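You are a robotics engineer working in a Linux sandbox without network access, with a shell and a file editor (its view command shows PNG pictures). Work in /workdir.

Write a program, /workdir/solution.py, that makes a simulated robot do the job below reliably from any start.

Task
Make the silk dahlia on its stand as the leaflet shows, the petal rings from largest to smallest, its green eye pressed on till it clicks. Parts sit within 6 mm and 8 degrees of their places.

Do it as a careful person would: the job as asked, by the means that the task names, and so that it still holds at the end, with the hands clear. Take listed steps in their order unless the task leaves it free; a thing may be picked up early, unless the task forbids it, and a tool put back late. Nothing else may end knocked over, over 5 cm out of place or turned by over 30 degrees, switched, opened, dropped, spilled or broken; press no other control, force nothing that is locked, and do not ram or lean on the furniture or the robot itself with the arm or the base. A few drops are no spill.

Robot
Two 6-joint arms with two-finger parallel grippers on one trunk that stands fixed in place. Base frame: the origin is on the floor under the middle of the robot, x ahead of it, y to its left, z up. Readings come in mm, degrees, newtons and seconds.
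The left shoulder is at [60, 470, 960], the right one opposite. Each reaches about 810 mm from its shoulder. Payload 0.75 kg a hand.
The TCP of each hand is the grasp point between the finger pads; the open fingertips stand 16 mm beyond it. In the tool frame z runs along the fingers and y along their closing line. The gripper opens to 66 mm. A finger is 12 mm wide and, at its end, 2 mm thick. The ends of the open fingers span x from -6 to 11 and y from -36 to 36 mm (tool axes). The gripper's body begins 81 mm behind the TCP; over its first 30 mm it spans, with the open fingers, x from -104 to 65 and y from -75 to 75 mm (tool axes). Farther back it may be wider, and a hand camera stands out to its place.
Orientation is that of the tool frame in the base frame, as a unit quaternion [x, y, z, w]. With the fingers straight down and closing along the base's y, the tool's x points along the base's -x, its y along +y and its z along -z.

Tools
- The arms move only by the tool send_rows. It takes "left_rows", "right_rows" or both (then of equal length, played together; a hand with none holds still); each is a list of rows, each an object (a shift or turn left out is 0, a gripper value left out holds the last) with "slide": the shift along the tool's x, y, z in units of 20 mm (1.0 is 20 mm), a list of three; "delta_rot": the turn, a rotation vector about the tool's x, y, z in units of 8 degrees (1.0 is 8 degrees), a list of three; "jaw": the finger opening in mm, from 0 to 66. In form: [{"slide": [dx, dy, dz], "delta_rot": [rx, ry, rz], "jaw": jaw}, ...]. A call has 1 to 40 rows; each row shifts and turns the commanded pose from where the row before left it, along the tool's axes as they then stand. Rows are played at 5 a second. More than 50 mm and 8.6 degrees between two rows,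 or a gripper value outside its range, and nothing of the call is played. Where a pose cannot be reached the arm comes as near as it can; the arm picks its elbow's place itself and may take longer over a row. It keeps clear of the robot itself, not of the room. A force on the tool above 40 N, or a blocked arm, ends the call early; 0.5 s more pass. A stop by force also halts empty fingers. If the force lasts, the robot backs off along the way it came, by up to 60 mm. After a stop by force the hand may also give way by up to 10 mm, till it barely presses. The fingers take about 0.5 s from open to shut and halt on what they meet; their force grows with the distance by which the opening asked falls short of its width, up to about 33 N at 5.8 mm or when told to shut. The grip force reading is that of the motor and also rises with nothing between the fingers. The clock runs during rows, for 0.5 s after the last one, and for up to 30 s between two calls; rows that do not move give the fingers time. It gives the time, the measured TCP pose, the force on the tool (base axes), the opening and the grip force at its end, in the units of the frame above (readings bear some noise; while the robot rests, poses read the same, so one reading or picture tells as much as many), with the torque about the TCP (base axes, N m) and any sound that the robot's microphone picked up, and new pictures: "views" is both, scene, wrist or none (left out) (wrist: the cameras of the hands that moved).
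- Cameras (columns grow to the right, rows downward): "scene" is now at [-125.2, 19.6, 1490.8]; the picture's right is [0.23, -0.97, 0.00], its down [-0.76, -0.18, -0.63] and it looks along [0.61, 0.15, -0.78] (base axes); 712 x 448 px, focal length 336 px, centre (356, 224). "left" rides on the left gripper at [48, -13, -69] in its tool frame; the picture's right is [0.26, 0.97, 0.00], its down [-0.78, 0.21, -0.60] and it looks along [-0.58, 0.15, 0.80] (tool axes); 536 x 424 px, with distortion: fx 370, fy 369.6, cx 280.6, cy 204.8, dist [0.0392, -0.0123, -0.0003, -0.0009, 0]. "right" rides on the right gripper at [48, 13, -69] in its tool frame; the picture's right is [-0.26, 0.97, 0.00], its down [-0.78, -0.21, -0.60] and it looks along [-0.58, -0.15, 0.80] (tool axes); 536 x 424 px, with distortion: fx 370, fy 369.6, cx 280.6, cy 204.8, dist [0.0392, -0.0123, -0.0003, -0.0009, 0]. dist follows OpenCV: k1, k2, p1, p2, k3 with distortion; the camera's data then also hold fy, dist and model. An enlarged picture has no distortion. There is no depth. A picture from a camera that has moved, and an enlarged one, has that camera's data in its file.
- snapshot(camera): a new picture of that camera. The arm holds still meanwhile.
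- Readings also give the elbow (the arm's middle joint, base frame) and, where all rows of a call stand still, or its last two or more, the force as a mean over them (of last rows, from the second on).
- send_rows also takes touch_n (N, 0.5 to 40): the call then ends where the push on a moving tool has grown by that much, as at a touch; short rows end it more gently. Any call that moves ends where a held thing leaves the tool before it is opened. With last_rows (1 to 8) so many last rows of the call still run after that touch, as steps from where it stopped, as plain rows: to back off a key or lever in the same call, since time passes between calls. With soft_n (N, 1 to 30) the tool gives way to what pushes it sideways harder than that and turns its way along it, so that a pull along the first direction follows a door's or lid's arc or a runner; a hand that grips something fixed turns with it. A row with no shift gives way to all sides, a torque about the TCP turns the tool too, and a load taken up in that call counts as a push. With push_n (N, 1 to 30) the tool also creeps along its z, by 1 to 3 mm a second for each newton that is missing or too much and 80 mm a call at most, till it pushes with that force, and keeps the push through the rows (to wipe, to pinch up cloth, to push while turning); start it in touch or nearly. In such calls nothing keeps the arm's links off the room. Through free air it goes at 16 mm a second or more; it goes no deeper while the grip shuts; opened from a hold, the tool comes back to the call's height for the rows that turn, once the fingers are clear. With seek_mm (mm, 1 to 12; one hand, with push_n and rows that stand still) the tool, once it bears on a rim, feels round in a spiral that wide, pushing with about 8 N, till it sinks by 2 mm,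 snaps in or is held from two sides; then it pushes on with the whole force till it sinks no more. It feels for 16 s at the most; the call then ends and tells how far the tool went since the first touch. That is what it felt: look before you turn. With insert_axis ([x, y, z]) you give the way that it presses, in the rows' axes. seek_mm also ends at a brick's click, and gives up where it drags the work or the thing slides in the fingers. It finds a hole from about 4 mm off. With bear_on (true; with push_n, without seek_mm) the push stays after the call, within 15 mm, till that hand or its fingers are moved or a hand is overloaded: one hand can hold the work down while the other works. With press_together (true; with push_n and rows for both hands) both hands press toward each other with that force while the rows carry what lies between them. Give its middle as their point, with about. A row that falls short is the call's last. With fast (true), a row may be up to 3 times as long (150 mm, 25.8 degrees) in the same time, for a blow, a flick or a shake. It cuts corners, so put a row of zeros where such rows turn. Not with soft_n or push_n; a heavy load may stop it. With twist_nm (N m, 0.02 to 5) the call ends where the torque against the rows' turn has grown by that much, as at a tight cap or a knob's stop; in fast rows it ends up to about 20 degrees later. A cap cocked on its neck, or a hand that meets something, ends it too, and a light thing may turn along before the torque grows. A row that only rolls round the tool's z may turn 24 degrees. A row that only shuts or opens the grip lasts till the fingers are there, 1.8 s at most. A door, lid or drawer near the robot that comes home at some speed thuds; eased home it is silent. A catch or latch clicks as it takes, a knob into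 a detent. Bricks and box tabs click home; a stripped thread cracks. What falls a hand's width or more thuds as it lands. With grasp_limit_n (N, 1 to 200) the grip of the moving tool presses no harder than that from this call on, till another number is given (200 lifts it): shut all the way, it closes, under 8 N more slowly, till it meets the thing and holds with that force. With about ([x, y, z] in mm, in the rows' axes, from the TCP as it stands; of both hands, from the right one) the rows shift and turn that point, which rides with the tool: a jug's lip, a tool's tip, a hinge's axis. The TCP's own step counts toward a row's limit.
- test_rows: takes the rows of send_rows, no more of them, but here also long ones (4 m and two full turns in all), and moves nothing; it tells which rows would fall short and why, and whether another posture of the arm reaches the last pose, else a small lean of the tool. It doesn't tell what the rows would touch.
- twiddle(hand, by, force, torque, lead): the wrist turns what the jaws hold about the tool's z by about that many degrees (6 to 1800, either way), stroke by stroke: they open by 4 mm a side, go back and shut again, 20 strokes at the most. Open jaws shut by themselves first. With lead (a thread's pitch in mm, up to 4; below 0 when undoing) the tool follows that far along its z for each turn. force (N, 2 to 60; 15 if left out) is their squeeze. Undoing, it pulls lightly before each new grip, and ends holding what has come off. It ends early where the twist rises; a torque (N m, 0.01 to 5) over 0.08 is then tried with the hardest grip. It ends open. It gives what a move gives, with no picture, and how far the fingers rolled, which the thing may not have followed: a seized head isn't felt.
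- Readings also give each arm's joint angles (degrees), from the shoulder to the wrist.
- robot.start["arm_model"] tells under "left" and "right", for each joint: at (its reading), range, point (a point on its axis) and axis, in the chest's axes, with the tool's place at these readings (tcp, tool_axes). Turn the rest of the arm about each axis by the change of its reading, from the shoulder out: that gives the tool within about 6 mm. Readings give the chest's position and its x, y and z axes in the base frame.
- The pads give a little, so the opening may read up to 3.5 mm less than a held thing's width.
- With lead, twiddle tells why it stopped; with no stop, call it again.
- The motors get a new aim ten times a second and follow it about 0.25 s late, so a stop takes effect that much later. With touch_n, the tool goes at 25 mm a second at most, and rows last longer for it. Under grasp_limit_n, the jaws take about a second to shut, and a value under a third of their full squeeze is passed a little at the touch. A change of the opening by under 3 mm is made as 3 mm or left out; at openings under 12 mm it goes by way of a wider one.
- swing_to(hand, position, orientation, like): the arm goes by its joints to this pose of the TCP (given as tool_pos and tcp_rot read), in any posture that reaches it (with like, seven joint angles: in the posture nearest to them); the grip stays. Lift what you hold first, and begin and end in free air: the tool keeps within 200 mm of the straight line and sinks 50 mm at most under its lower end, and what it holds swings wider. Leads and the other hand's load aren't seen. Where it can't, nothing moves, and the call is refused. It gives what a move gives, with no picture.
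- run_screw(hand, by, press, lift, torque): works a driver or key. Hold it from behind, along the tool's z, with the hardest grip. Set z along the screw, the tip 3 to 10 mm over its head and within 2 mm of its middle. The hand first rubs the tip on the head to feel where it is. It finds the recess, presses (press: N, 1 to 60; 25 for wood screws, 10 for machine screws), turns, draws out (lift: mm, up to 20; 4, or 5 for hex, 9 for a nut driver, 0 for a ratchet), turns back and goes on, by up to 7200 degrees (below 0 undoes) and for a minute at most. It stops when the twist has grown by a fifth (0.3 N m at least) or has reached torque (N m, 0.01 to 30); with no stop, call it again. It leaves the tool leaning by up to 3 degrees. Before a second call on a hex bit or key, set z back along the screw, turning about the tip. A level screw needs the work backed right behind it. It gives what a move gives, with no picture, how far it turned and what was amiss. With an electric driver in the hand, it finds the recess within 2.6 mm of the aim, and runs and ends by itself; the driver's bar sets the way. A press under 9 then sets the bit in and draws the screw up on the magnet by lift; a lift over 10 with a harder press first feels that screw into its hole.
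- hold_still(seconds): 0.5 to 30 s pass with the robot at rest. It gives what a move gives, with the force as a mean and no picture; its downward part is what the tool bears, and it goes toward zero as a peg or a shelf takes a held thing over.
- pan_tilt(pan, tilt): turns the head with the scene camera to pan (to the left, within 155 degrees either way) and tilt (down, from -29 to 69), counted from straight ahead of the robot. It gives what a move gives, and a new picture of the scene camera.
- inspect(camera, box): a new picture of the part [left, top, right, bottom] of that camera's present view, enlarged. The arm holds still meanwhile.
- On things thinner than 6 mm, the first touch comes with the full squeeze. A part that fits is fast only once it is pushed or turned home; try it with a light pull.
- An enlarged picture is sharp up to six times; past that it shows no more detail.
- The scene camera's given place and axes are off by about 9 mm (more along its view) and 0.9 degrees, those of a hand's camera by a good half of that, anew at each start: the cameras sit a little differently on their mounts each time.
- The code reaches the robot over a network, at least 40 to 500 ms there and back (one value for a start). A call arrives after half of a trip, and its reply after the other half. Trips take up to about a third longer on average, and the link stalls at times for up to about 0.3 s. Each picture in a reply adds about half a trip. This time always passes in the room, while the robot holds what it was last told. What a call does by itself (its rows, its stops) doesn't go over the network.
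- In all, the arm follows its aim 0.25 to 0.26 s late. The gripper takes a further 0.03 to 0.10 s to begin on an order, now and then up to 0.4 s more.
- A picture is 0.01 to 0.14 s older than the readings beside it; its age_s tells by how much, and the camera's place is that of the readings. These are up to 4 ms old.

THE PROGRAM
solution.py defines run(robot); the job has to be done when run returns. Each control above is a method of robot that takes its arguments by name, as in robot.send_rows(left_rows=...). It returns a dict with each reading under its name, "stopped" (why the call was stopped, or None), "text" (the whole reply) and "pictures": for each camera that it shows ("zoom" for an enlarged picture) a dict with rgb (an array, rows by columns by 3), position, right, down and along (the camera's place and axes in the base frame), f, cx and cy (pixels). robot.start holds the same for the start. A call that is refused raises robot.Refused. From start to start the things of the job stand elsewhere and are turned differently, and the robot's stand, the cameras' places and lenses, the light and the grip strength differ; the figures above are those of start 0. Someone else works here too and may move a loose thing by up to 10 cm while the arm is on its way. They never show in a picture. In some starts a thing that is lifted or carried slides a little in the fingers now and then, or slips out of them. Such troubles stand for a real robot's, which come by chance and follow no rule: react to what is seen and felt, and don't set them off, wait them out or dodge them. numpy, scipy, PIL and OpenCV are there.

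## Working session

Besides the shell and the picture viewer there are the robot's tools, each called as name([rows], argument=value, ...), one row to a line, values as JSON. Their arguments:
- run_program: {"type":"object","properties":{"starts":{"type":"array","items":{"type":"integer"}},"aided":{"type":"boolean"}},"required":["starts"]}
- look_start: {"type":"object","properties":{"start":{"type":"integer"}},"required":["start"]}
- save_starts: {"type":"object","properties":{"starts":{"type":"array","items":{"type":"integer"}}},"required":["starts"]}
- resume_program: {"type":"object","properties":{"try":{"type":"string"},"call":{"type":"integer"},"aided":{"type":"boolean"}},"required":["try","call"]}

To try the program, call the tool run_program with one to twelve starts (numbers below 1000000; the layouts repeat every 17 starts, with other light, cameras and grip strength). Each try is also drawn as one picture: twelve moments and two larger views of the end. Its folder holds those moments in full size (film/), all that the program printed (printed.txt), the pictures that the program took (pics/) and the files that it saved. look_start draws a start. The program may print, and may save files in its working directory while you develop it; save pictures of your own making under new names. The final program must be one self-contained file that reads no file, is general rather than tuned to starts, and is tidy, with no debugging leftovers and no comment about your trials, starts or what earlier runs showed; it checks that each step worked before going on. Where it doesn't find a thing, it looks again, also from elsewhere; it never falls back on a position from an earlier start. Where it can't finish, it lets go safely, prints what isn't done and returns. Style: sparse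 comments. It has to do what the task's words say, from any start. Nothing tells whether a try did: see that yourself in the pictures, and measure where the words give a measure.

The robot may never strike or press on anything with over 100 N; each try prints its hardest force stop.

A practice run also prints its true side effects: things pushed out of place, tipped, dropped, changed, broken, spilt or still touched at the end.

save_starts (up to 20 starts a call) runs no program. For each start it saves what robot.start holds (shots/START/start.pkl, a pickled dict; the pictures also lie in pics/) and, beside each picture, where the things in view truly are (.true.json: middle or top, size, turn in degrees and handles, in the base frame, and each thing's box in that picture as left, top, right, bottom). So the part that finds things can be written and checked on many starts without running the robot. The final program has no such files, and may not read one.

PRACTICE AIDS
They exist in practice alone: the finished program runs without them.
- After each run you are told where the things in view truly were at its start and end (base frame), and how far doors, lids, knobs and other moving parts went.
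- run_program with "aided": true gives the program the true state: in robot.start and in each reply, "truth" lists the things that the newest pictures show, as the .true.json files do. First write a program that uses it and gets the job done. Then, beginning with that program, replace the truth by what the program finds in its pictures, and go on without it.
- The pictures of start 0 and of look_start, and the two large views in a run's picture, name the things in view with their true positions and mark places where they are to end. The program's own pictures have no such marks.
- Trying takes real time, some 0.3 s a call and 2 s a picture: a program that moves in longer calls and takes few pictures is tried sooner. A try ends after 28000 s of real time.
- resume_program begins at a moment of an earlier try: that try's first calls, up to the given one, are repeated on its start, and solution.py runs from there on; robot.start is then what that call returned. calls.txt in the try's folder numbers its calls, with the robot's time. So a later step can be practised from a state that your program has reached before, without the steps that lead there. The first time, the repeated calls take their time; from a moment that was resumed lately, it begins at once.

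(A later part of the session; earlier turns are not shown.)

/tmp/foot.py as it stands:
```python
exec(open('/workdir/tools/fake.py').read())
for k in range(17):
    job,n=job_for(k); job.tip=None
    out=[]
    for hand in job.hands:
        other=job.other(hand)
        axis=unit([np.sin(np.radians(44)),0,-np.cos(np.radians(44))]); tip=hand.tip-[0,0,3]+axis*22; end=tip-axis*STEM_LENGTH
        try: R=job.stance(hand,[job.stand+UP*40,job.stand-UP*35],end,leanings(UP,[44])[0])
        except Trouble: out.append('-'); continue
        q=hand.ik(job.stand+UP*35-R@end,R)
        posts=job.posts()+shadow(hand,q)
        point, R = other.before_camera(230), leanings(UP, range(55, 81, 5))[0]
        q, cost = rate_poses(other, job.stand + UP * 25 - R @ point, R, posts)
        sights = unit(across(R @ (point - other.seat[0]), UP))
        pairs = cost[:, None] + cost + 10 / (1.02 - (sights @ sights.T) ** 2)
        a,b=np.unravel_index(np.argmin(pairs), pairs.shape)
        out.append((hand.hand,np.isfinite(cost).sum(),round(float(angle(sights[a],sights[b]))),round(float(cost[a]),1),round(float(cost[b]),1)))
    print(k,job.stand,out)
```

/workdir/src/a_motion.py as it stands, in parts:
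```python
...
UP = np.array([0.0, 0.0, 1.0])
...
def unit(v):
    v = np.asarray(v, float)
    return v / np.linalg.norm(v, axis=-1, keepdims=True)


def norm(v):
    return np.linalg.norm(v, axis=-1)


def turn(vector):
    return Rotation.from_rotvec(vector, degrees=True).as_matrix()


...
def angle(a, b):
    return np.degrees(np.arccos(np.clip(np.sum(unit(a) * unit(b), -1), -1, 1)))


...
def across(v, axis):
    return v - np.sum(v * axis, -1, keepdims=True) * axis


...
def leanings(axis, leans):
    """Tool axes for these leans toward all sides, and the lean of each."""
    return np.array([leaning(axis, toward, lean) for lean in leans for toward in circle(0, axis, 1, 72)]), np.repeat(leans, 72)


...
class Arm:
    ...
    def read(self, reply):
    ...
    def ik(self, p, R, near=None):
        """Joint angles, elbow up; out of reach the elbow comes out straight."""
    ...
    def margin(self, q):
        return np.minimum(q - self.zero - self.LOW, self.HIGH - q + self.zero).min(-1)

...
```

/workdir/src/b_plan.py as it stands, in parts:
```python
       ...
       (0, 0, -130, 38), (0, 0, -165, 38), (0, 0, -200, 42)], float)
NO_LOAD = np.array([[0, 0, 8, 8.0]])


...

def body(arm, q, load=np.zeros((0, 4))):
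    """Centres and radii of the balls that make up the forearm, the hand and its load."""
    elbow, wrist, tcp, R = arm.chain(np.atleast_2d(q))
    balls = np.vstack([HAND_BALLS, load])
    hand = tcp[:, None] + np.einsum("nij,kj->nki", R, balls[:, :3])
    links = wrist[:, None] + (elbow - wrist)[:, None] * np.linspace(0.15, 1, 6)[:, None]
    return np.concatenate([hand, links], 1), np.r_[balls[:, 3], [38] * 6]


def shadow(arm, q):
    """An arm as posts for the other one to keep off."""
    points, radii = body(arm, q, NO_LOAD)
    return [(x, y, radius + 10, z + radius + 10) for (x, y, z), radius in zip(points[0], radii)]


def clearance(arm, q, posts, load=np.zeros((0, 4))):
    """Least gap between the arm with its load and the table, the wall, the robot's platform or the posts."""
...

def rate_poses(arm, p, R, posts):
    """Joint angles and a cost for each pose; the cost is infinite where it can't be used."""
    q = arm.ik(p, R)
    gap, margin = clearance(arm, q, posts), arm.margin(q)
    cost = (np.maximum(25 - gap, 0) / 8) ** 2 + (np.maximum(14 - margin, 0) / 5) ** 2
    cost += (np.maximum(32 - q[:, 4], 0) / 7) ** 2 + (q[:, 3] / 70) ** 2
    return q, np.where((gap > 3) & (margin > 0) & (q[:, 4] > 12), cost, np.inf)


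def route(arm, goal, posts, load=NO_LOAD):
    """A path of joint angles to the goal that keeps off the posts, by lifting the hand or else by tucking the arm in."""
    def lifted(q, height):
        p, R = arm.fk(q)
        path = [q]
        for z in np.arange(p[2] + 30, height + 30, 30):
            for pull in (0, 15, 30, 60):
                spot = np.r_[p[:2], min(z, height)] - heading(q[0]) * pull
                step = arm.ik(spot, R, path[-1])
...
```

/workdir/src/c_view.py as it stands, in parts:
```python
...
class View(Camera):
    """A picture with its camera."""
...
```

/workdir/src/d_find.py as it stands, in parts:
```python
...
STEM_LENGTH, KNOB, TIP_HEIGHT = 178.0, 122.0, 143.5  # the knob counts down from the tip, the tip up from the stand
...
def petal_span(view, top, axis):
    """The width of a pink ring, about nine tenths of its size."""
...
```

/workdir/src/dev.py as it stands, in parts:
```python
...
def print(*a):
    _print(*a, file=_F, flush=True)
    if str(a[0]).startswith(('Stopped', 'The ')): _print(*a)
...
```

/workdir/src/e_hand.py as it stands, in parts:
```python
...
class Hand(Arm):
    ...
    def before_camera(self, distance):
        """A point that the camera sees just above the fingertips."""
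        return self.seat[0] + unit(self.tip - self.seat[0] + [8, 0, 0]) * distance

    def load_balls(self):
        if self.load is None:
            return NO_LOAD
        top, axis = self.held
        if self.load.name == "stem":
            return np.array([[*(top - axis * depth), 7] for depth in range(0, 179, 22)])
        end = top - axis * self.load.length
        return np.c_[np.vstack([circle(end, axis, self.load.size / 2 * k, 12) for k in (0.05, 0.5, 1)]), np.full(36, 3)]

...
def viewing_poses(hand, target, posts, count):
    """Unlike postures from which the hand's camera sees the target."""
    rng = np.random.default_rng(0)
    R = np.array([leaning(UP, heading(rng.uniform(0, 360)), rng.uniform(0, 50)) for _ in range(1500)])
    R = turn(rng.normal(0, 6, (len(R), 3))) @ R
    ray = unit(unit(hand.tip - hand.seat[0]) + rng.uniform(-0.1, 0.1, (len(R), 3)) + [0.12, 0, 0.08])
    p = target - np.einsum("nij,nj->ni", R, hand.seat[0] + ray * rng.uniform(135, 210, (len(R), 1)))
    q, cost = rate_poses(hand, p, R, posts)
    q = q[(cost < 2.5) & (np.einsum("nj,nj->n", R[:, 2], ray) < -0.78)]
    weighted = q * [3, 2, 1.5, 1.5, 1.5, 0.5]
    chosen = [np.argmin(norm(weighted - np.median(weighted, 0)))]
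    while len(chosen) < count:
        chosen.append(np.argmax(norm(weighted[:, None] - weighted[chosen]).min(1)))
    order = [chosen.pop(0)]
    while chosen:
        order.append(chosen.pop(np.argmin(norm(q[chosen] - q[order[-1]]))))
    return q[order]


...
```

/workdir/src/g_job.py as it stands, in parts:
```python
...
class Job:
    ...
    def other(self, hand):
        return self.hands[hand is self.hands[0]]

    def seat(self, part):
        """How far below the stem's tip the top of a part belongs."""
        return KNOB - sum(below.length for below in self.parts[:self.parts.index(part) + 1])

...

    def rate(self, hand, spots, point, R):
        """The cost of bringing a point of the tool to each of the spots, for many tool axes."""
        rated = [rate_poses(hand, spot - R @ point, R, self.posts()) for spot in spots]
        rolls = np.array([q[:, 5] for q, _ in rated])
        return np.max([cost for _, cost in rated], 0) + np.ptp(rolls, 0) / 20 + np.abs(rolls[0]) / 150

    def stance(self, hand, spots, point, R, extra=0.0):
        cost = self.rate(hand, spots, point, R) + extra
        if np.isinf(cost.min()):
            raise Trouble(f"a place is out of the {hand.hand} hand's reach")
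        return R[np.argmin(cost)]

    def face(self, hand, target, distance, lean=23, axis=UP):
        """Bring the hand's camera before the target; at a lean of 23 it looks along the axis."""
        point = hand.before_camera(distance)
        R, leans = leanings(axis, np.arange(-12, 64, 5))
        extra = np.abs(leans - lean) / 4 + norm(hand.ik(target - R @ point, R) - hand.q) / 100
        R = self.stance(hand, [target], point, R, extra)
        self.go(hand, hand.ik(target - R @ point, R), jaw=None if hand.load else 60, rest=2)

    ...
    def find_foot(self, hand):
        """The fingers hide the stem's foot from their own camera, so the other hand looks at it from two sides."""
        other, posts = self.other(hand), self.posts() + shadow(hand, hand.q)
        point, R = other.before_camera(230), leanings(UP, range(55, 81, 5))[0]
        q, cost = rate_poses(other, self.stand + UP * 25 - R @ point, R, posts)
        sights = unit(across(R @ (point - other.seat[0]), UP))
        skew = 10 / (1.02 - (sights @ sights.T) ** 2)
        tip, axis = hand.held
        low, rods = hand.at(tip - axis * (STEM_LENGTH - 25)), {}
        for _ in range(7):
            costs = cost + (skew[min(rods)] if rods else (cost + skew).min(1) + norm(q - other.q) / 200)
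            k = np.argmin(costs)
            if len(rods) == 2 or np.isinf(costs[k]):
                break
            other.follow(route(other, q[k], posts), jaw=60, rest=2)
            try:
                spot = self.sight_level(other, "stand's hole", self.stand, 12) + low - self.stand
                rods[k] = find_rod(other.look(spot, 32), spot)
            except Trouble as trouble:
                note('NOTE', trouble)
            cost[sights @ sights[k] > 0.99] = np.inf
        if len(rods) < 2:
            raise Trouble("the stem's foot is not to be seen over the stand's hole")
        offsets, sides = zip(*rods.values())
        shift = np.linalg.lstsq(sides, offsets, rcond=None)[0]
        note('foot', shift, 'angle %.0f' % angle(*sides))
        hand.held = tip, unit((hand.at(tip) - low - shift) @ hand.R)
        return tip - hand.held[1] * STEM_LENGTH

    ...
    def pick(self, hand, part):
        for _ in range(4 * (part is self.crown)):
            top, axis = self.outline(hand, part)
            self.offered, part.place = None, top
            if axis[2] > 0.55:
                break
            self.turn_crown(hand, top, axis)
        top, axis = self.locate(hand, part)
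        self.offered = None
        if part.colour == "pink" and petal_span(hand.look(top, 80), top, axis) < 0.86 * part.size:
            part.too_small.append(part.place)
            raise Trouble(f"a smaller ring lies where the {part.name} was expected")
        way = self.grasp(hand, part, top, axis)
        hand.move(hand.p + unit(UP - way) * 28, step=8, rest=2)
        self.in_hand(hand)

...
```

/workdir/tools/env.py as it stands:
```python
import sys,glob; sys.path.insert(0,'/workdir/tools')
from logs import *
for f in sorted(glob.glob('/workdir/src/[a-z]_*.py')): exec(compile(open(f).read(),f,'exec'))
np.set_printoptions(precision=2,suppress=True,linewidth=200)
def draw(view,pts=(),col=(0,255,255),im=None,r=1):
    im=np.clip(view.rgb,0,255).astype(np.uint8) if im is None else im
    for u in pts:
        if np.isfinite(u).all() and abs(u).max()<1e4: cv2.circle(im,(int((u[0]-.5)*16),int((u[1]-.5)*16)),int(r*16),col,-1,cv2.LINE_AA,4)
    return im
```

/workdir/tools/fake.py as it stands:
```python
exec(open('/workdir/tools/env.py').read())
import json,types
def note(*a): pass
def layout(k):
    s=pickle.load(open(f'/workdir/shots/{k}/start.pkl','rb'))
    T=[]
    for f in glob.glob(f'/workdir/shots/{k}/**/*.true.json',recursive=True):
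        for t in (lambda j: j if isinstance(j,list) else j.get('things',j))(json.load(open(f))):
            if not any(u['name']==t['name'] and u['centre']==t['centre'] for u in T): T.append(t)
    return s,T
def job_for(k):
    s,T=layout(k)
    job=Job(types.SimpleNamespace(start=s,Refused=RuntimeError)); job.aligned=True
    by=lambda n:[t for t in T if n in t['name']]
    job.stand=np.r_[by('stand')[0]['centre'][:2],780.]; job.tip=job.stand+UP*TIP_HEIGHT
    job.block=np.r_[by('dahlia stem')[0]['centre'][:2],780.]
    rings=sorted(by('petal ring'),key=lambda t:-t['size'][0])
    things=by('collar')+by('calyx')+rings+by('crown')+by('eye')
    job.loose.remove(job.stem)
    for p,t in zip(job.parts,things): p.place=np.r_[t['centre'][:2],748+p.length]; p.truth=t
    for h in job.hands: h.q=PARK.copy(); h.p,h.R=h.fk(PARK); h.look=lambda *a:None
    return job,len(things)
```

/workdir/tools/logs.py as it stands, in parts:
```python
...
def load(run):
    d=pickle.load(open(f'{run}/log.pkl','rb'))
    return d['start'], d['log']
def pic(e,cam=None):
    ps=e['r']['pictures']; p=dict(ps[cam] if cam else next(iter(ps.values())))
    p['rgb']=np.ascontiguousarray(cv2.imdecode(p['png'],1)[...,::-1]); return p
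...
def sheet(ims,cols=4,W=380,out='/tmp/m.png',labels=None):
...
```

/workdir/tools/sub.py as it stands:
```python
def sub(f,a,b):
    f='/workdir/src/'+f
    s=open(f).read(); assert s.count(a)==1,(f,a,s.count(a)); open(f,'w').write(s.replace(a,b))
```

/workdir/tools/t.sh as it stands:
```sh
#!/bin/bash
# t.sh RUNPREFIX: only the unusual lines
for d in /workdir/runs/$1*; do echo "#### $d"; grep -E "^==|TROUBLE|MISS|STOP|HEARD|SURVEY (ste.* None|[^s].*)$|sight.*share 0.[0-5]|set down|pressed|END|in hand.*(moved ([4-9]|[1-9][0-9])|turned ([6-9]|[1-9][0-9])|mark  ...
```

run_program(starts=[102,104,106,109,112,103,105,107], aided=true)

```text
start 102: the program ran to its end; ended at 1323 s after 832 calls; force stops 0; side effects: none; picture: runs/049_start102/film.png
truly, at the start (base frame, mm): flower stand middle [484.0, -75.0, 760.0], turned 155.0 degrees; dahlia stem middle [652.0, -358.0, 837.0], turned -90.0 degrees; dahlia leaf collar middle [613.0, -240.0, 757.0], turned -90.0 degrees; dahlia leaf collar middle [710.0, -249.0, 757.0], turned 178.0 degrees; dahlia calyx middle [520.0, -244.0, 754.0], turned -176.0 degrees; petal ring middle [636.0, 403.0, 751.0], turned 94.0 degrees; petal ring middle [502.0, 157.0, 757.0], turned 125.0 degrees; petal ring middle [457.0, 392.0, 760.0], turned 159.0 degrees; petal ring middle [661.0, 165.0, 761.0], turned 29.0 degrees; petal ring middle [436.0, -332.0, 762.0], turned -141.0 degrees; petal ring middle [714.0, -317.0, 760.0], turned 15.0 degrees; stamen crown middle [552.0, -406.0, 752.0], turned 108.0 degrees; flower eye middle [502.0, -316.0, 755.0], turned -178.0 degrees; dahlia trimmings board middle [565.0, -280.0, 757.0], turned -90.0 degrees
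truly, at the end (base frame, mm): flower stand middle [425.0, -28.0, 760.0], turned 156.0 degrees; dahlia leaf collar middle [424.0, -29.0, 829.0], turned -29.0 degrees; dahlia leaf collar middle [425.0, -28.0, 811.0], turned 154.0 degrees; dahlia calyx middle [423.0, -29.0, 844.0], turned -160.0 degrees; petal ring middle [424.0, -29.0, 856.0], turned -29.0 degrees; petal ring middle [424.0, -29.0, 869.0], turned 159.0 degrees; petal ring middle [423.0, -30.0, 881.0], turned -81.0 degrees; petal ring middle [423.0, -30.0, 891.0], turned -6.0 degrees; petal ring middle [423.0, -30.0, 900.0], turned 149.0 degrees; petal ring middle [422.0, -30.0, 907.0], turned 114.0 degrees; stamen crown middle [422.0, -30.0, 911.0], turned -12.0 degrees; flower eye middle [422.0, -30.0, 921.0], turned 43.0 degrees

start 104: the program ran to its end; ended at 1488 s after 751 calls; force stops 0; side effects: none; picture: runs/049_start104/film.png
truly, at the start (base frame, mm): flower stand middle [486.0, 19.0, 760.0], turned 12.0 degrees; dahlia stem middle [557.0, -357.0, 837.0], turned -85.0 degrees; dahlia leaf collar middle [531.0, -148.0, 751.0], turned -73.0 degrees; dahlia leaf collar middle [600.0, -186.0, 757.0], turned -76.0 degrees; dahlia calyx middle [531.0, -261.0, 754.0], turned -49.0 degrees; petal ring middle [546.0, 415.0, 754.0], turned 118.0 degrees; petal ring middle [350.0, 174.0, 756.0], turned -91.0 degrees; petal ring middle [315.0, 353.0, 758.0], turned -79.0 degrees; petal ring middle [541.0, 198.0, 761.0], turned -84.0 degrees; petal ring middle [321.0, -212.0, 762.0], turned -65.0 degrees; petal ring middle [379.0, -329.0, 760.0], turned -65.0 degrees; stamen crown middle [391.0, -391.0, 755.0], turned 117.0 degrees; flower eye middle [536.0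, -320.0, 755.0], turned 82.0 degrees; dahlia trimmings board middle [464.0, -286.0, 757.0], turned -85.0 degrees; dahlia parts board middle [471.0, 299.0, 747.0], turned -91.0 degrees
truly, at the end (base frame, mm): flower stand middle [485.0, 19.0, 760.0], turned 12.0 degrees; dahlia leaf collar middle [486.0, 17.0, 829.0], turned -23.0 degrees; dahlia leaf collar middle [485.0, 18.0, 811.0], turned -23.0 degrees; petal ring middle [485.0, 17.0, 856.0], turned -169.0 degrees; petal ring middle [485.0, 17.0, 869.0], turned -14.0 degrees; petal ring middle [485.0, 17.0, 881.0], turned 62.0 degrees; petal ring middle [484.0, 16.0, 891.0], turned -69.0 degrees; petal ring middle [484.0, 16.0, 900.0], turned 106.0 degrees; petal ring middle [484.0, 16.0, 907.0], turned 152.0 degrees; stamen crown middle [484.0, 16.0, 911.0], turned -73.0 degrees; flower eye middle [484.0, 16.0, 921.0], turned -170.0 degrees; dahlia parts board middle [471.0, 299.0, 747.0], turned -91.0 degrees; dahlia trimmings board middle [464.0, -286.0, 757.0], turned -85.0 degrees

start 106: the program ran to its end; ended at 1233 s after 814 calls; force stops 0; side effects: none; picture: runs/049_start106/film.png
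truly, at the start (base frame, mm): flower stand middle [424.0, 56.0, 760.0], turned -79.0 degrees; dahlia stem middle [552.0, -358.0, 837.0], turned -90.0 degrees; dahlia leaf collar middle [331.0, -198.0, 757.0], turned -51.0 degrees; dahlia leaf collar middle [629.0, -363.0, 750.0], turned 121.0 degrees; dahlia calyx middle [499.0, -215.0, 754.0], turned -71.0 degrees; petal ring middle [497.0, 380.0, 754.0], turned -93.0 degrees; petal ring middle [308.0, 212.0, 758.0], turned 86.0 degrees; petal ring middle [322.0, 419.0, 760.0], turned -175.0 degrees; petal ring middle [446.0, 226.0, 761.0], turned 35.0 degrees; petal ring middle [592.0, -167.0, 762.0], turned -107.0 degrees; petal ring middle [377.0, -298.0, 760.0], turned -77.0 degrees; stamen crown middle [534.0, -398.0, 755.0], turned -158.0 degrees; flower eye middle [480.0, -369.0, 755.0], turned 17.0 degrees; dahlia trimmings board middle [465.0, -280.0, 757.0], turned -90.0 degrees; dahlia parts board middle [446.0, 306.0, 747.0], turned -93.0 degrees
truly, at the end (base frame, mm): flower stand middle [424.0, 56.0, 760.0], turned -79.0 degrees; dahlia leaf collar middle [423.0, 57.0, 811.0], turned 130.0 degrees; dahlia leaf collar middle [423.0, 57.0, 829.0], turned 133.0 degrees; petal ring middle [421.0, 57.0, 856.0], turned 22.0 degrees; petal ring middle [421.0, 57.0, 869.0], turned -61.0 degrees; petal ring middle [421.0, 58.0, 881.0], turned 55.0 degrees; petal ring middle [421.0, 58.0, 891.0], turned 76.0 degrees; petal ring middle [421.0, 58.0, 900.0], turned -23.0 degrees; petal ring middle [421.0, 58.0, 907.0], turned 142.0 degrees; stamen crown middle [420.0, 58.0, 911.0], turned 177.0 degrees; flower eye middle [420.0, 58.0, 921.0], turned -96.0 degrees; dahlia parts board middle [446.0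, 306.0, 747.0], turned -93.0 degrees

start 109: the program ran to its end; ended at 1326 s after 775 calls; force stops 0; side effects: none; picture: runs/049_start109/film.png
truly, at the start (base frame, mm): flower stand middle [414.0, 54.0, 760.0], turned -13.0 degrees; dahlia stem middle [602.0, -308.0, 837.0], turned -90.0 degrees; dahlia leaf collar middle [569.0, -196.0, 757.0], turned 77.0 degrees; dahlia leaf collar middle [630.0, -190.0, 757.0], turned -90.0 degrees; dahlia calyx middle [495.0, -150.0, 754.0], turned -90.0 degrees; petal ring middle [661.0, 471.0, 754.0], turned -36.0 degrees; petal ring middle [476.0, 274.0, 758.0], turned 125.0 degrees; petal ring middle [484.0, 468.0, 760.0], turned -73.0 degrees; petal ring middle [360.0, 418.0, 754.0], turned -19.0 degrees; petal ring middle [385.0, -97.0, 755.0], turned 111.0 degrees; petal ring middle [411.0, -363.0, 753.0], turned 60.0 degrees; stamen crown middle [459.0, -254.0, 755.0], turned -123.0 degrees; flower eye middle [641.0, -313.0, 755.0], turned 131.0 degrees; dahlia trimmings board middle [515.0, -230.0, 757.0], turned -90.0 degrees; dahlia parts board middle [531.0, 381.0, 747.0], turned -90.0 degrees
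truly, at the end (base frame, mm): flower stand middle [414.0, 54.0, 760.0], turned -13.0 degrees; dahlia leaf collar middle [413.0, 56.0, 829.0], turned 157.0 degrees; dahlia leaf collar middle [414.0, 55.0, 811.0], turned -20.0 degrees; petal ring middle [413.0, 57.0, 856.0], turned -125.0 degrees; petal ring middle [413.0, 56.0, 869.0], turned 125.0 degrees; petal ring middle [413.0, 56.0, 881.0], turned -33.0 degrees; petal ring middle [414.0, 57.0, 891.0], turned 25.0 degrees; petal ring middle [413.0, 58.0, 900.0], turned 24.0 degrees; petal ring middle [413.0, 57.0, 907.0], turned -128.0 degrees; stamen crown middle [413.0, 58.0, 911.0], turned 7.0 degrees; flower eye middle [413.0, 57.0, 921.0], turned -111.0 degrees; dahlia parts board middle [531.0, 381.0, 747.0], turned -90.0 degrees

start 112: the program ran to its end; ended at 1328 s after 822 calls; force stops 0; side effects: none; picture: runs/049_start112/film.png
truly, at the start (base frame, mm): flower stand middle [467.0, 85.0, 760.0], turned 151.0 degrees; dahlia stem middle [555.0, -283.0, 837.0], turned -96.0 degrees; dahlia leaf collar middle [529.0, -161.0, 757.0], turned -96.0 degrees; dahlia leaf collar middle [595.0, -168.0, 757.0], turned -96.0 degrees; dahlia calyx middle [323.0, -116.0, 750.0], turned 93.0 degrees; petal ring middle [558.0, 495.0, 754.0], turned -89.0 degrees; petal ring middle [348.0, 314.0, 758.0], turned 106.0 degrees; petal ring middle [340.0, 507.0, 760.0], turned -24.0 degrees; petal ring middle [481.0, 334.0, 761.0], turned 122.0 degrees; petal ring middle [333.0, -201.0, 762.0], turned 72.0 degrees; petal ring middle [393.0, -319.0, 754.0], turned -158.0 degrees; stamen crown middle [459.0, -306.0, 755.0], turned 175.0 degrees; flower eye middle [589.0, -255.0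, 755.0], turned 40.0 degrees; dahlia trimmings board middle [477.0, -196.0, 757.0], turned -96.0 degrees; dahlia parts board middle [434.0, 401.0, 747.0], turned -87.0 degrees; dahlia leaflet middle [770.0, 138.0, 873.0], turned -94.0 degrees
truly, at the end (base frame, mm): flower stand middle [467.0, 85.0, 760.0], turned 151.0 degrees; dahlia leaf collar middle [466.0, 86.0, 811.0], turned -27.0 degrees; dahlia leaf collar middle [466.0, 86.0, 829.0], turned -25.0 degrees; petal ring middle [466.0, 87.0, 856.0], turned 50.0 degrees; petal ring middle [465.0, 88.0, 869.0], turned -165.0 degrees; petal ring middle [465.0, 88.0, 881.0], turned -168.0 degrees; petal ring middle [465.0, 88.0, 891.0], turned 2.0 degrees; petal ring middle [465.0, 88.0, 900.0], turned -111.0 degrees; petal ring middle [465.0, 89.0, 907.0], turned 10.0 degrees; stamen crown middle [465.0, 88.0, 911.0], turned -31.0 degrees; flower eye middle [465.0, 88.0, 921.0], turned -68.0 degrees; dahlia parts board middle [434.0, 401.0, 747.0], turned -87.0 degrees

start 103: the program ran to its end; ended at 1508 s after 838 calls; force stops 0; side effects: none; picture: runs/049_start103/film.png
truly, at the start (base frame, mm): flower stand middle [397.0, -22.0, 760.0], turned 150.0 degrees; dahlia stem middle [570.0, -413.0, 837.0], turned -90.0 degrees; dahlia leaf collar middle [532.0, -295.0, 757.0], turned -90.0 degrees; dahlia leaf collar middle [599.0, -295.0, 757.0], turned -90.0 degrees; dahlia calyx middle [464.0, -254.0, 754.0], turned -90.0 degrees; petal ring middle [564.0, 324.0, 754.0], turned -108.0 degrees; petal ring middle [366.0, 146.0, 758.0], turned -164.0 degrees; petal ring middle [299.0, 351.0, 757.0], turned -160.0 degrees; petal ring middle [561.0, 175.0, 761.0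], turned -135.0 degrees; petal ring middle [349.0, -265.0, 762.0], turned 27.0 degrees; petal ring middle [418.0, -447.0, 760.0], turned 105.0 degrees; stamen crown middle [523.0, -434.0, 755.0], turned 156.0 degrees; flower eye middle [593.0, -478.0, 747.0], turned -56.0 degrees; dahlia parts board middle [452.0, 232.0, 747.0], turned -93.0 degrees; dahlia trimmings board middle [483.0, -334.0, 757.0], turned -90.0 degrees; dahlia leaflet middle [753.0, -85.0, 873.0], turned -89.0 degrees
truly, at the end (base frame, mm): flower stand middle [397.0, -22.0, 760.0], turned 150.0 degrees; dahlia leaf collar middle [396.0, -21.0, 811.0], turned 51.0 degrees; dahlia leaf collar middle [396.0, -21.0, 829.0], turned 54.0 degrees; petal ring middle [396.0, -20.0, 856.0], turned 7.0 degrees; petal ring middle [395.0, -21.0, 869.0], turned 20.0 degrees; petal ring middle [395.0, -21.0, 881.0], turned -91.0 degrees; petal ring middle [395.0, -21.0, 891.0], turned 82.0 degrees; petal ring middle [395.0, -20.0, 900.0], turned 149.0 degrees; petal ring middle [395.0, -20.0, 907.0], turned -85.0 degrees; stamen crown middle [394.0, -20.0, 911.0], turned -153.0 degrees; flower eye middle [395.0, -20.0, 921.0], turned -100.0 degrees; dahlia trimmings board middle [483.0, -334.0, 757.0], turned -90.0 degrees

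start 105: the program ran to its end; ended at 1322 s after 809 calls; force stops 0; side effects: none; picture: runs/049_start105/film.png
truly, at the start (base frame, mm): flower stand middle [493.0, 19.0, 760.0], turned -158.0 degrees; dahlia stem middle [552.0, -358.0, 837.0], turned -90.0 degrees; dahlia leaf collar middle [331.0, -362.0, 757.0], turned -92.0 degrees; dahlia leaf collar middle [609.0, -172.0, 757.0], turned 76.0 degrees; dahlia calyx middle [495.0, -223.0, 754.0], turned -100.0 degrees; petal ring middle [528.0, 413.0, 753.0], turned 37.0 degrees; petal ring middle [399.0, 179.0, 758.0], turned 96.0 degrees; petal ring middle [328.0, 416.0, 759.0], turned 157.0 degrees; petal ring middle [550.0, 214.0, 761.0], turned -90.0 degrees; petal ring middle [317.0, -190.0, 762.0], turned -174.0 degrees; petal ring middle [626.0, -332.0, 754.0], turned -90.0 degrees; stamen crown middle [555.0, -305.0, 755.0], turned 24.0 degrees; flower eye middle [477.0, -354.0, 755.0], turned -81.0 degrees; dahlia trimmings board middle [465.0, -280.0, 757.0], turned -90.0 degrees; dahlia parts board middle [465.0, 290.0, 747.0], turned -90.0 degrees
truly, at the end (base frame, mm): flower stand middle [493.0, 19.0, 760.0], turned -158.0 degrees; dahlia leaf collar middle [492.0, 18.0, 811.0], turned 132.0 degrees; dahlia leaf collar middle [492.0, 18.0, 829.0], turned 132.0 degrees; petal ring middle [491.0, 18.0, 856.0], turned -105.0 degrees; petal ring middle [491.0, 18.0, 869.0], turned -140.0 degrees; petal ring middle [490.0, 17.0, 881.0], turned -30.0 degrees; petal ring middle [490.0, 18.0, 891.0], turned -70.0 degrees; petal ring middle [490.0, 17.0, 900.0], turned 24.0 degrees; petal ring middle [490.0, 17.0, 907.0], turned 20.0 degrees; stamen crown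 middle [490.0, 17.0, 911.0], turned -113.0 degrees; flower eye middle [490.0, 17.0, 921.0], turned 69.0 degrees; dahlia trimmings board middle [465.0, -280.0, 757.0], turned -90.0 degrees; dahlia parts board middle [465.0, 290.0, 747.0], turned -90.0 degrees

start 107: the program ran to its end; ended at 1181 s after 746 calls; force stops 1, the hardest at 40 N; side effects: none; picture: runs/049_start107/film.png
truly, at the start (base frame, mm): flower stand middle [405.0, -38.0, 760.0], turned -141.0 degrees; dahlia stem middle [558.0, -400.0, 837.0], turned -89.0 degrees; dahlia leaf collar middle [516.0, -283.0, 757.0], turned -89.0 degrees; dahlia leaf collar middle [583.0, -281.0, 757.0], turned -89.0 degrees; dahlia calyx middle [447.0, -244.0, 754.0], turned -89.0 degrees; petal ring middle [580.0, 367.0, 754.0], turned 178.0 degrees; petal ring middle [378.0, 138.0, 758.0], turned 118.0 degrees; petal ring middle [408.0, 365.0, 760.0], turned 174.0 degrees; petal ring middle [559.0, 180.0, 761.0], turned -61.0 degrees; petal ring middle [305.0, -257.0, 756.0], turned 18.0 degrees; petal ring middle [366.0, -424.0, 760.0], turned -12.0 degrees; stamen crown middle [465.0, -462.0, 747.0], turned -39.0 degrees; flower eye middle [514.0, -370.0, 755.0], turned 52.0 degrees; dahlia parts board middle [448.0, 256.0, 747.0], turned -88.0 degrees; dahlia trimmings board middle [469.0, -324.0, 757.0], turned -89.0 degrees; dahlia leaflet middle [756.0, -17.0, 873.0], turned -88.0 degrees
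truly, at the end (base frame, mm): flower stand middle [405.0, -38.0, 760.0], turned -141.0 degrees; dahlia leaf collar middle [404.0, -39.0, 811.0], turned -40.0 degrees; dahlia leaf collar middle [404.0, -39.0, 829.0], turned -31.0 degrees; petal ring middle [403.0, -40.0, 856.0], turned -133.0 degrees; petal ring middle [404.0, -40.0, 869.0], turned -115.0 degrees; petal ring middle [403.0, -40.0, 881.0], turned -98.0 degrees; petal ring middle [403.0, -41.0, 891.0], turned 160.0 degrees; petal ring middle [403.0, -41.0, 900.0], turned -59.0 degrees; petal ring middle [403.0, -41.0, 907.0], turned 146.0 degrees; stamen crown middle [403.0, -41.0, 911.0], turned -78.0 degrees; flower eye middle [402.0, -41.0, 922.0], turned 95.0 degrees; dahlia trimmings board middle [468.0, -325.0, 757.0], turned -88.0 degrees; dahlia parts board middle [448.0, 256.0, 747.0], turned -88.0 degrees
```

```bash
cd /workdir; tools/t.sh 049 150
```

```text
#### /workdir/runs/049_start102
== align []
  [100]    sight stand's hole [492.72 -73.1  779.92] share 0.00
  [100] TROUBLE the stand's hole is not where it was expected
== set_stem []
  [200] MISS
== put_on ['eye']
  [822] pressed [  1.09   0.11 -10.99] [ 3.   1.9 13.3]
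END calls 832 cpu 93
#### /workdir/runs/049_start103
== set_stem []
  [149]    sight stand's hole [398.23 -24.83 774.05] share 0.54
== put_on ['62 mm ring']
  [538] TROUBLE a smaller ring lies where the 62 mm ring was expected
  [564] TROUBLE a smaller ring lies where the 62 mm ring was expected
== put_on ['eye']
  [760] TROUBLE the eye has to be taken anew
  [765] set down eye [ 425.5  -174.5   749.09] tilt 100
  [828] pressed [-0.65  0.13 -8.17] [-0.4 -0.8  9.1]
END calls 838 cpu 118
#### /workdir/runs/049_start104
== put_on ['eye']
  [741] pressed [  0.22   1.02 -11.55] [-0.2 -0.5 14.2]
END calls 751 cpu 82
#### /workdir/runs/049_start105
== put_on ['stamen crown']
  [653] TROUBLE the stamen crown is not in the fingers
  [685] TROUBLE the stamen crown has moved
== put_on ['eye']
  [799] pressed [ -0.12  -0.24 -11.26] [ 0.9  1.2 11.5]
END calls 809 cpu 97
#### /workdir/runs/049_start106
== set_stem []
  [168] MISS
== put_on ['eye']
  [744] TROUBLE the grip on the eye is poor
  [804] pressed [ -0.29  -0.38 -10.89] [-2.4 -3.4 11.7]
END calls 814 cpu 87
#### /workdir/runs/049_start107
== set_stem []
  [141] STOP stopped in row 33 (left hand): the force on the tool passed its limit at 40 N (the readings are from after the stop); the commanded pose 
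  [141] TROUBLE stopped in row 33 (left hand): the force on the tool passed its limit at 40 N (the readings are from after the stop); the commanded po
== put_on ['eye']
  [736] pressed [-0.52 -0.78 -9.47] [1.3 1.4 8.5]
END calls 746 cpu 91
#### /workdir/runs/049_start109
== put_on ['eye']
  [694] TROUBLE a place is out of the right hand's reach
  [699] set down eye [ 525.5  -449.5   748.45] tilt 11
  [765] pressed [  0.04  -0.56 -10.48] [-0.2  2.7 11.8]
END calls 775 cpu 95
#### /workdir/runs/049_start112
== put_on ['eye']
  [729] TROUBLE a place is out of the right hand's reach
  [734] set down eye [ 525.5  -449.5   748.32] tilt 10
  [812] pressed [ -0.08   0.48 -11.02] [ 1.5  2.1 12.2]
END calls 822 cpu 96
```

```bash
cd /workdir && sed -n '/== set_stem/,/== put_on/p' runs/049_start107/notes.txt | cut -c1-200; python3 - <<'E'
exec(open('/workdir/tools/env.py').read())
s,L=load('runs/049_start107')
for e in L[132:143]:
    r=e['r']
    if e['call']=='send_rows':
        h='left' if 'left_rows' in e['args'] else 'right'
        print(e['n'],h,len(e['args'][h+'_rows']),r[h+'_tool_pos'],r[h+'_joint angles'],r[h+'_elbow'],r[h+'_contact_force'])
print(L[140]['r']['text'][:700])
print([ (t['name'],t['centre']) for t in L[140]['r']['truth']])
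E
grep -n "span\|62 mm" runs/049_start103/notes.txt | head
```

```text
== set_stem []
  [130] stem [-0.65 -0.39 -1.64]
  [132]    sight stem's tip [ 562.02 -393.47  922.9 ] share 0.77
  [132] stem in hand [17.85 -0.68 -0.81] 3.9
  [134]    sight stem's tip [ 562.27 -393.88  975.06] share 0.78
  [134] stem in hand [17.71 -0.22 -0.38] 3.6
  [136]    sight stem's tip [398.97 -34.68 993.2 ] share 0.79
  [136] stem in hand [16.83 -0.15  0.58] 3.6
  [139]    sight stand's hole [400.36 -36.57 778.78] share 0.72
  [141] STOP stopped in row 33 (left hand): the force on the tool passed its limit at 40 N (the readings are from after the stop); the commanded pose is now the measured one
  [141] TROUBLE stopped in row 33 (left hand): the force on the tool passed its limit at 40 N (the readings are from after the stop); the commanded pose is now the measured one
  [155] leaflet [ 719.96  -17.98   66.   1005.  ]
  [155] SURVEY stem None None
  [156] stem in hand [16.77 -0.12  0.61] 3.6
  [158] stem in hand [16.15 -0.13  0.1 ] 3.6
  [166]    sight stand's hole [401.55 -38.22 778.45] share 0.68
  [167] foot [10.72 -5.05  0.  ] angle 56
  [169] stem in hand [16.26 -0.06 -0.25] 3.6
  [172]    sight stand's hole [401.88 -39.2  777.88] share 0.68
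  [176]    sight stand's hole [400.81 -36.58 778.99] share 0.70
  [177] foot [-0.21 -0.    0.  ] angle 60
  [194] planted [ -0.18   1.5  -27.48] [0.4 1.  1.4]
  [201] tip [  0.24  -2.99 142.61]
== put_on ['first leaf collar']
133 right 10 [555.7, -389.1, 959.6] [22.9, 44.0, 0.0, 51.0, -37.5, 104.1, -64.1] [291.0, -372.2, 1135.0] [3.8, 2.3, -1.3]
135 right 18 [390.9, -39.7, 978.7] [66.2, 43.2, 0.0, 48.5, -40.6, 94.9, -77.8] [159.9, -242.2, 1138.0] [0.1, -0.3, 2.0]
137 left 18 [471.9, 35.6, 923.2] [30.4, 51.7, 0.0, 51.1, 57.9, 80.2, 82.0] [295.2, 332.1, 1099.0] [-6.5, 3.6, 1.2]
141 left 37 [376.8, 97.8, 997.5] [41.6, 6.5, 0.0, 130.0, 148.0, 39.9, 26.1] [129.9, 407.8, 1251.0] [0.3, -0.8, -2.5]
142 left 2 [376.9, 97.7, 998.0] [41.6, 6.5, 0.0, 129.9, 148.0, 39.9, 26.1] [129.1, 408.0, 1251.2] [0.4, -0.4, -4.3]
143 left 2 [376.8, 97.6, 998.2] [41.6, 6.4, 0.0, 129.9, 148.0, 39.9, 26.1] [129.1, 408.0, 1251.2] [1.2, -0.5, -2.7]
t: 246.8
left_tool_pos: [376.8, 97.8, 997.5]
left_tcp_rot: [0.674, -0.37, 0.535, 0.349]
left_contact_force: [0.3, -0.8, -2.5]
left_wrist_torque: [0.0, 0.02, 0.07]
left_gripper_width: 60.1
left_grasp_force: 0.1
left_joint angles: [41.6, 6.5, 0.0, 130.0, 148.0, 39.9, 26.1]
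left_elbow: [129.9, 407.8, 1251.0]
right_tool_pos: [397.1, -47.4, 962.6]
right_tcp_rot: [0.89, -0.29, 0.333, 0.111]
right_contact_force: [0.0, -0.1, 0.4]
right_wrist_torque: [0.05, -0.03, 0.05]
right_gripper_width: 3.6
right_grasp_force: 31.6
right_joint angles: [65.2, 44.3, 0.0, 49.4, -40.3, 94.8, -79.1]
right_elbow: [166.0, -241.0, 1133.2]
left joints allow a turn about the tool's z of: [200.0, -150.0]
chest position: [0.1
[('flower stand', [405.0, -38.0, 760.0]), ('dahlia stem', [408.0, -48.0, 889.0]), ('dahlia leaf collar', [516.0, -283.0, 757.0]), ('dahlia leaf collar', [583.0, -281.0, 757.0]), ('dahlia calyx', [447.0, -244.0, 754.0]), ('petal ring', [580.0, 367.0, 754.0]), ('petal ring', [378.0, 138.0, 758.0]), ('petal ring', [408.0, 365.0, 760.0]), ('petal ring', [559.0, 180.0, 761.0]), ('petal ring', [305.0, -257.0, 756.0]), ('petal ring', [366.0, -424.0, 760.0]), ('stamen crown', [465.0, -462.0, 747.0]), ('flower eye', [514.0, -370.0, 755.0]), ('dahlia parts board', [448.0, 256.0, 747.0]), ('dahlia trimmings board', [469.0, -324.0, 757.0]), ('dahlia leaflet', [756.0, -17.0, 873.0])]
114:== put_on ['62 mm ring']
117:  [538] TROUBLE a smaller ring lies where the 62 mm ring was expected
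120:  [564] TROUBLE a smaller ring lies where the 62 mm ring was expected
129:  [633] top 62 mm ring dz 0.1 miss 0.1 share 0.73
```

```bash
cd /workdir && cat > /tmp/r1.py <<'E'
exec(open('/workdir/tools/fake.py').read())
s,L=load('runs/049_start107')
job,n=job_for(5); job.tip=None
l,r=job.hands
l.read(L[136]['r']); r.read(L[136]['r'])
print(l.q,r.q)
rows=L[140]['args']['left_rows']; print(len(rows))
p,R=l.p.copy(),l.R.copy(); q=l.q.copy()
posts=shadow(r,r.q)
for i,row in enumerate(rows):
    p=p+R@(np.array(row.get('slide',[0,0,0]))*20); R=R@turn(np.array(row.get('delta_rot',[0,0,0]))*8); q=l.ik(p,R,q)
    pts,rad=body(l,q,NO_LOAD); pr,rr=body(r,r.q,NO_LOAD)
    d=norm(pts[0][:,None]-pr[0])-rad[:,None]-rr
    k=np.unravel_index(d.argmin(),d.shape)
    if i%2==0: print(i,p.round(),q.round(),'posts %.0f'%clearance(l,q,posts,NO_LOAD)[0],'balls %.0f'%d.min(),k[0],k[1])
E
python3 /tmp/r1.py
```

```text
[-30.31  51.31  51.53 -57.87  80.19 -82.  ] [ 66.24  43.    49.23 -40.61  94.52 -77.51]
37
0 [473.  38. 938.] [-30.  50.  52. -57.  80. -82.] posts 38 balls 65 8 3
2 [471.  38. 999.] [-30.  47.  45. -56.  85. -89.] posts 36 balls 52 4 3
4 [ 469.   37. 1044.] [ -30.   50.   31.  -57.   93. -100.] posts 35 balls 45 4 3
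6 [ 440.   53. 1114.] [ -30.   40.   36.  -57.   95. -103.] posts 29 balls 54 16 3
8 [ 429.   59. 1155.] [ -30.   41.   26.  -59.  100. -111.] posts 62 balls 82 16 3
10 [ 417.   46. 1186.] [ -31.   40.   24.  -63.   97. -113.] posts 66 balls 91 4 15
12 [ 406.   23. 1217.] [ -33.   33.   38.  -69.   86. -107.] posts 60 balls 91 4 15
14 [ 397.   11. 1240.] [ -35.   25.   52.  -74.   74. -102.] posts 63 balls 94 4 15
16 [ 392.   10. 1250.] [-36.  17.  66. -80.  62. -97.] posts 59 balls 90 5 15
18 [ 388.   20. 1245.] [-38.   9.  80. -86.  50. -91.] posts 49 balls 76 9 15
20 [ 384.   41. 1222.] [-40.   1.  93. -92.  38. -86.] posts 31 balls 62 5 15
22 [ 377.   75. 1183.] [-41.  -6. 107. -97.  26. -82.] posts 19 balls 46 5 15
24 [ 374.   95. 1138.] [ -42.   -9.  116. -104.   21.  -75.] posts 28 balls 40 4 15
26 [ 374.   97. 1107.] [ -42.   -7.  120. -117.   23.  -60.] posts 19 balls 40 5 15
28 [ 373.   99. 1044.] [ -42.   -1.  127. -137.   30.  -38.] posts 9 balls 19 16 3
30 [372. 102. 983.] [ -42.    7.  131. -148.   40.  -24.] posts 12 balls 42 5 10
32 [371. 104. 921.] [ -42.   17.  134. -154.   50.  -15.] posts 15 balls 67 5 10
34 [374. 103. 865.] [ -42.   29.  132. -158.   61.   -9.] posts 13 balls 92 8 10
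36 [374. 103. 865.] [ -42.   29.  132. -158.   61.   -9.] posts 13 balls 92 8 10
```

```bash
cd /workdir && python3 - <<'E'
import sys,re; sys.path.insert(0,'tools')
from sub import sub
sub('b_plan.py','''NO_LOAD = np.array([[0, 0, 8, 8.0]])
''','''OPEN_FINGERS = np.array([(0, 0, 8, 8), *((0, s * y, z, r) for s in (-1, 1) for y, z, r in ((32, 8, 9), (38, -15, 14)))], float)
NOTHING = np.zeros((0, 4))
''')
s=open('src/b_plan.py').read()
s=s.replace('load=np.zeros((0, 4))','load').replace('def route(arm, goal, posts, load=NO_LOAD)','def route(arm, goal, posts, load)').replace('NO_LOAD','OPEN_FINGERS')
s=s.replace('def rate_poses(arm, p, R, posts):','def rate_poses(arm, p, R, posts, load):').replace('clearance(arm, q, posts), arm.margin(q)','clearance(arm, q, posts, load), arm.margin(q)')
open('src/b_plan.py','w').write(s)
sub('e_hand.py','return NO_LOAD','return OPEN_FINGERS')
sub('e_hand.py','rate_poses(hand, p, R, posts)','rate_poses(hand, p, R, posts, OPEN_FINGERS)')
sub('g_job.py','def rate(self, hand, spots, point, R):','def rate(self, hand, spots, point, R, load=NOTHING):')
sub('g_job.py','rate_poses(hand, spot - R @ point, R, self.posts())','rate_poses(hand, spot - R @ point, R, self.posts(), load)')
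sub('g_job.py','''extra=0.0):
        cost = self.rate(hand, spots, point, R) + extra''','''extra=0.0, load=NOTHING):
        cost = self.rate(hand, spots, point, R, load) + extra''')
sub('g_job.py','R = self.stance(hand, [target], point, R, extra)','R = self.stance(hand, [target], point, R, extra, OPEN_FINGERS)')
sub('g_job.py','R @ point, R, posts)\n        sights','R @ point, R, posts, OPEN_FINGERS)\n        sights')
sub('g_job.py','route(other, q[k], posts)','route(other, q[k], posts, OPEN_FINGERS)')
E
grep -n "route(\|rate_poses(\|clearance(\|NO_LOAD" src/*.py | cut -c1-140
sed -i 's/R @ point, R, posts)/R @ point, R, posts, OPEN_FINGERS)/' /tmp/foot.py; python3 /tmp/foot.py | sed 's/np.int64//g' | cut -d'[' -f3- | awk -F"'right'," '{printf "%s |", $2}'
cat > /tmp/span.py <<'E'
exec(open('/workdir/tools/env.py').read())
ims=[]
for run in sorted(glob.glob('runs/049*')):
    s,L=load(run); out=[]
    for i,e in enumerate(L):
        if e['call']=='inspect' and L[i-1].get('bore') and not e.get('bore') and not e.get('shape') and L[i-1]['call']=='inspect':
            eye,axes,a,(poses,mark)=L[i-1]['bore'][-1]
            if poses[0][0][2]>790: continue
            T=[t for t in e['r']['truth'] if norm(np.array(t['centre'])-poses[0][0])<25 and 'ring' in t['name']]
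            if not T: continue
            v=View(pic(e)); v.eye,v.axes=eye,axes
            size=T[0]['size'][0]; ax=poses[0][1] if angle(poses[0][1],UP)<angle(poses[1][1],UP) else poses[1][1]
            sp=petal_span(v,poses[0][0],ax); out.append('%d:%.2f'%(size,sp/size))
            if sp/size<0.88: ims.append(v.rgb.astype(np.uint8))
    print(run,*out)
if ims: sheet(ims[:6],3,460)
E
python3 /tmp/span.py
```

```text
src/b_plan.py:40:def clearance(arm, q, posts, load):
src/b_plan.py:49:def rate_poses(arm, p, R, posts, load):
src/b_plan.py:52:    gap, margin = clearance(arm, q, posts, load), arm.margin(q)
src/b_plan.py:58:def route(arm, goal, posts, load):
src/b_plan.py:74:    tight = clearance(arm, [arm.q, goal], posts, load)
src/b_plan.py:84:        spare = clearance(arm, dense, posts, load) - np.minimum((tight + 0.5 * away).min(1) - 4, 25)
src/e_hand.py:112:    q, cost = rate_poses(hand, p, R, posts, OPEN_FINGERS)
src/g_job.py:151:            other.follow(route(other, other.parking(), self.posts() + shadow(hand, hand.q), other.load_balls()))
src/g_job.py:152:        hand.follow(route(hand, q, self.posts(), hand.load_balls()), **options)
src/g_job.py:156:        rated = [rate_poses(hand, spot - R @ point, R, self.posts(), load) for spot in spots]
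src/g_job.py:314:        q, cost = rate_poses(other, self.stand + UP * 25 - R @ point, R, posts, OPEN_FINGERS)
src/g_job.py:324:            other.follow(route(other, q[k], posts, OPEN_FINGERS), jaw=60, rest=2)
src/g_job.py:779:                hand.follow(route(hand, PARK, self.posts(), hand.load_balls()))
 (6), 12, 8.5, 8.7)] | (35), 40, 1.1, 9.1)] | (51), 45, 0.7, 5.9)] | (150), 90, 0.7, 1.1)] | (147), 95, 0.9, 0.9)] | (28), 35, 4.8, 8.8)] | (127), 90, 0.9, 0.8)] | (69), 60, 1.1, 3.3)] | (142), 90, 0.8, 0.8)] | (36), 40, 1.4, 9.4)] | (98), 67, 0.8, 3.6)] | (99), 67, 0.7, 3.0)] | (120), 93, 0.6, 2.9)] | (144), 95, 0.9, 0.9)] | (82), 65, 0.6, 2.8)] | (155), 95, 1.0, 0.9)] | (147), 90, 0.8, 0.8)] |runs/049_start102 124:0.90 110:0.94 96:0.94 82:0.95 62:0.92
runs/049_start103 124:0.90 110:0.93 96:0.96 82:0.96 62:0.81 62:0.81 62:0.94
runs/049_start104 124:0.92 110:0.94 96:0.96 82:0.93 62:0.92
runs/049_start105 124:0.90 110:0.98 96:0.94 82:0.95 62:0.92
runs/049_start106 124:0.90 110:0.94 96:0.97 82:0.95 62:0.92
runs/049_start107 124:0.92 110:0.98 96:0.94 82:0.98 62:0.97
runs/049_start109 124:0.92 110:0.96 96:0.98 82:0.96 62:0.97
runs/049_start112 124:0.90 110:0.95 96:0.95 82:0.94 62:0.90
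```

```bash
cd /workdir && python3 - <<'E'
import sys,re; sys.path.insert(0,'tools')
from sub import sub
sub('g_job.py','''if part.colour == "pink" and petal_span''','''if part.colour == "pink" and part.size > 62 and petal_span''')
sub('b_plan.py','''def shadow(arm, q):
    """An arm as posts for the other one to keep off."""
    points, radii = body(arm, q, OPEN_FINGERS)''','''def shadow(hand):
    """An arm as posts for the other one to keep off."""
    points, radii = body(hand, hand.q, hand.load_balls())''')
s=open('src/g_job.py').read().replace('shadow(hand, hand.q)','shadow(hand)'); open('src/g_job.py','w').write(s)
E
cat > /tmp/foot.py <<'E'
exec(open('/workdir/tools/fake.py').read())
for k in (0,1,2,5,9):
    job,n=job_for(k); job.tip=None
    out=[]
    hand=job.hands[1]; other=job.other(hand)
    axis=unit([np.sin(np.radians(44)),0,-np.cos(np.radians(44))]); tip=hand.tip-[0,0,3]+axis*22; end=tip-axis*STEM_LENGTH
    hand.load,hand.held=job.stem,(tip,axis)
    R=job.stance(hand,[job.stand+UP*40,job.stand-UP*35],end,leanings(UP,[44])[0])
    hand.q=hand.ik(job.stand+UP*35-R@end,R)
    posts=job.posts()+shadow(hand)
    for d in (150,190,230,280):
      for lo in (55,):
        point, R = other.before_camera(d), leanings(UP, range(lo, 91, 5))[0]
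        q, cost = rate_poses(other, job.stand + UP * 25 - R @ point, R, posts, OPEN_FINGERS)
        sights = unit(across(R @ (point - other.seat[0]), UP))
        pairs = cost[:, None] + cost + 10/(1.02- (sights @ sights.T) ** 2)
        a,b=np.unravel_index(np.argmin(pairs), pairs.shape)
        az=np.degrees(np.arctan2(sights[:,1],sights[:,0]))[np.isfinite(cost)]
        print(k,d,np.isfinite(cost).sum(),'angle',round(float(angle(sights[a],sights[b]))),round(float(cost[a]),1),round(float(cost[b]),1),'leans',55+5*(a//72),55+5*(b//72),'az',az.min().round(),az.max().round())
E
python3 /tmp/foot.py
```

```text
Traceback (most recent call last):
  File "/tmp/foot.py", line 19, in <module>
    print(k,d,np.isfinite(cost).sum(),'angle',round(float(angle(sights[a],sights[b]))),round(float(cost[a]),1),round(float(cost[b]),1),'leans',55+5*(a//72),55+5*(b//72),'az',az.min().round(),az.max().round())
                                                                                                                                                                              ~~~~~~^^
ValueError: zero-size array to reduction operation minimum which has no identity
```

```bash
cd /workdir && sed -i "s/az.min().round(),az.max().round()/az.min(initial=999).round(),az.max(initial=-999).round()/; s/for d in (150,190,230,280)/for d in (190,230,280,340)/; s/for lo in (55,)/for lo in (55,)/" /tmp/foot.py; python3 /tmp/foot.py
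```

```text
0 190 0 angle 0 inf inf leans 55 55 az 999.0 -999.0
0 230 8 angle 13 8.5 7.4 leans 65 85 az -116.0 -104.0
0 280 58 angle 49 1.8 5.8 leans 60 85 az -119.0 -68.0
0 340 93 angle 65 0.6 5.2 leans 55 85 az -117.0 -39.0
1 190 23 angle 30 5.8 8.8 leans 55 80 az -144.0 -114.0
1 230 41 angle 40 0.9 6.8 leans 55 85 az -139.0 -99.0
1 280 89 angle 60 0.6 4.5 leans 55 85 az -139.0 -68.0
1 340 109 angle 79 0.6 5.0 leans 55 75 az -134.0 -50.0
2 190 36 angle 40 4.0 9.6 leans 55 80 az -129.0 -89.0
2 230 60 angle 50 0.7 8.2 leans 55 85 az -129.0 -74.0
2 280 103 angle 85 0.7 4.8 leans 55 85 az -124.0 -34.0
2 340 123 angle 84 0.6 2.6 leans 55 70 az -121.0 -25.0
5 190 12 angle 20 8.0 9.2 leans 55 80 az -139.0 -119.0
5 230 33 angle 35 4.1 6.5 leans 55 85 az -139.0 -104.0
5 280 80 angle 60 0.7 4.6 leans 55 85 az -134.0 -68.0
5 340 100 angle 59 0.6 4.4 leans 55 70 az -131.0 -55.0
9 190 22 angle 30 8.2 9.0 leans 55 80 az -134.0 -104.0
9 230 43 angle 40 1.2 7.2 leans 55 85 az -129.0 -89.0
9 280 86 angle 60 1.9 4.6 leans 55 85 az -129.0 -49.0
9 340 107 angle 79 0.6 4.1 leans 55 75 az -124.0 -40.0
```

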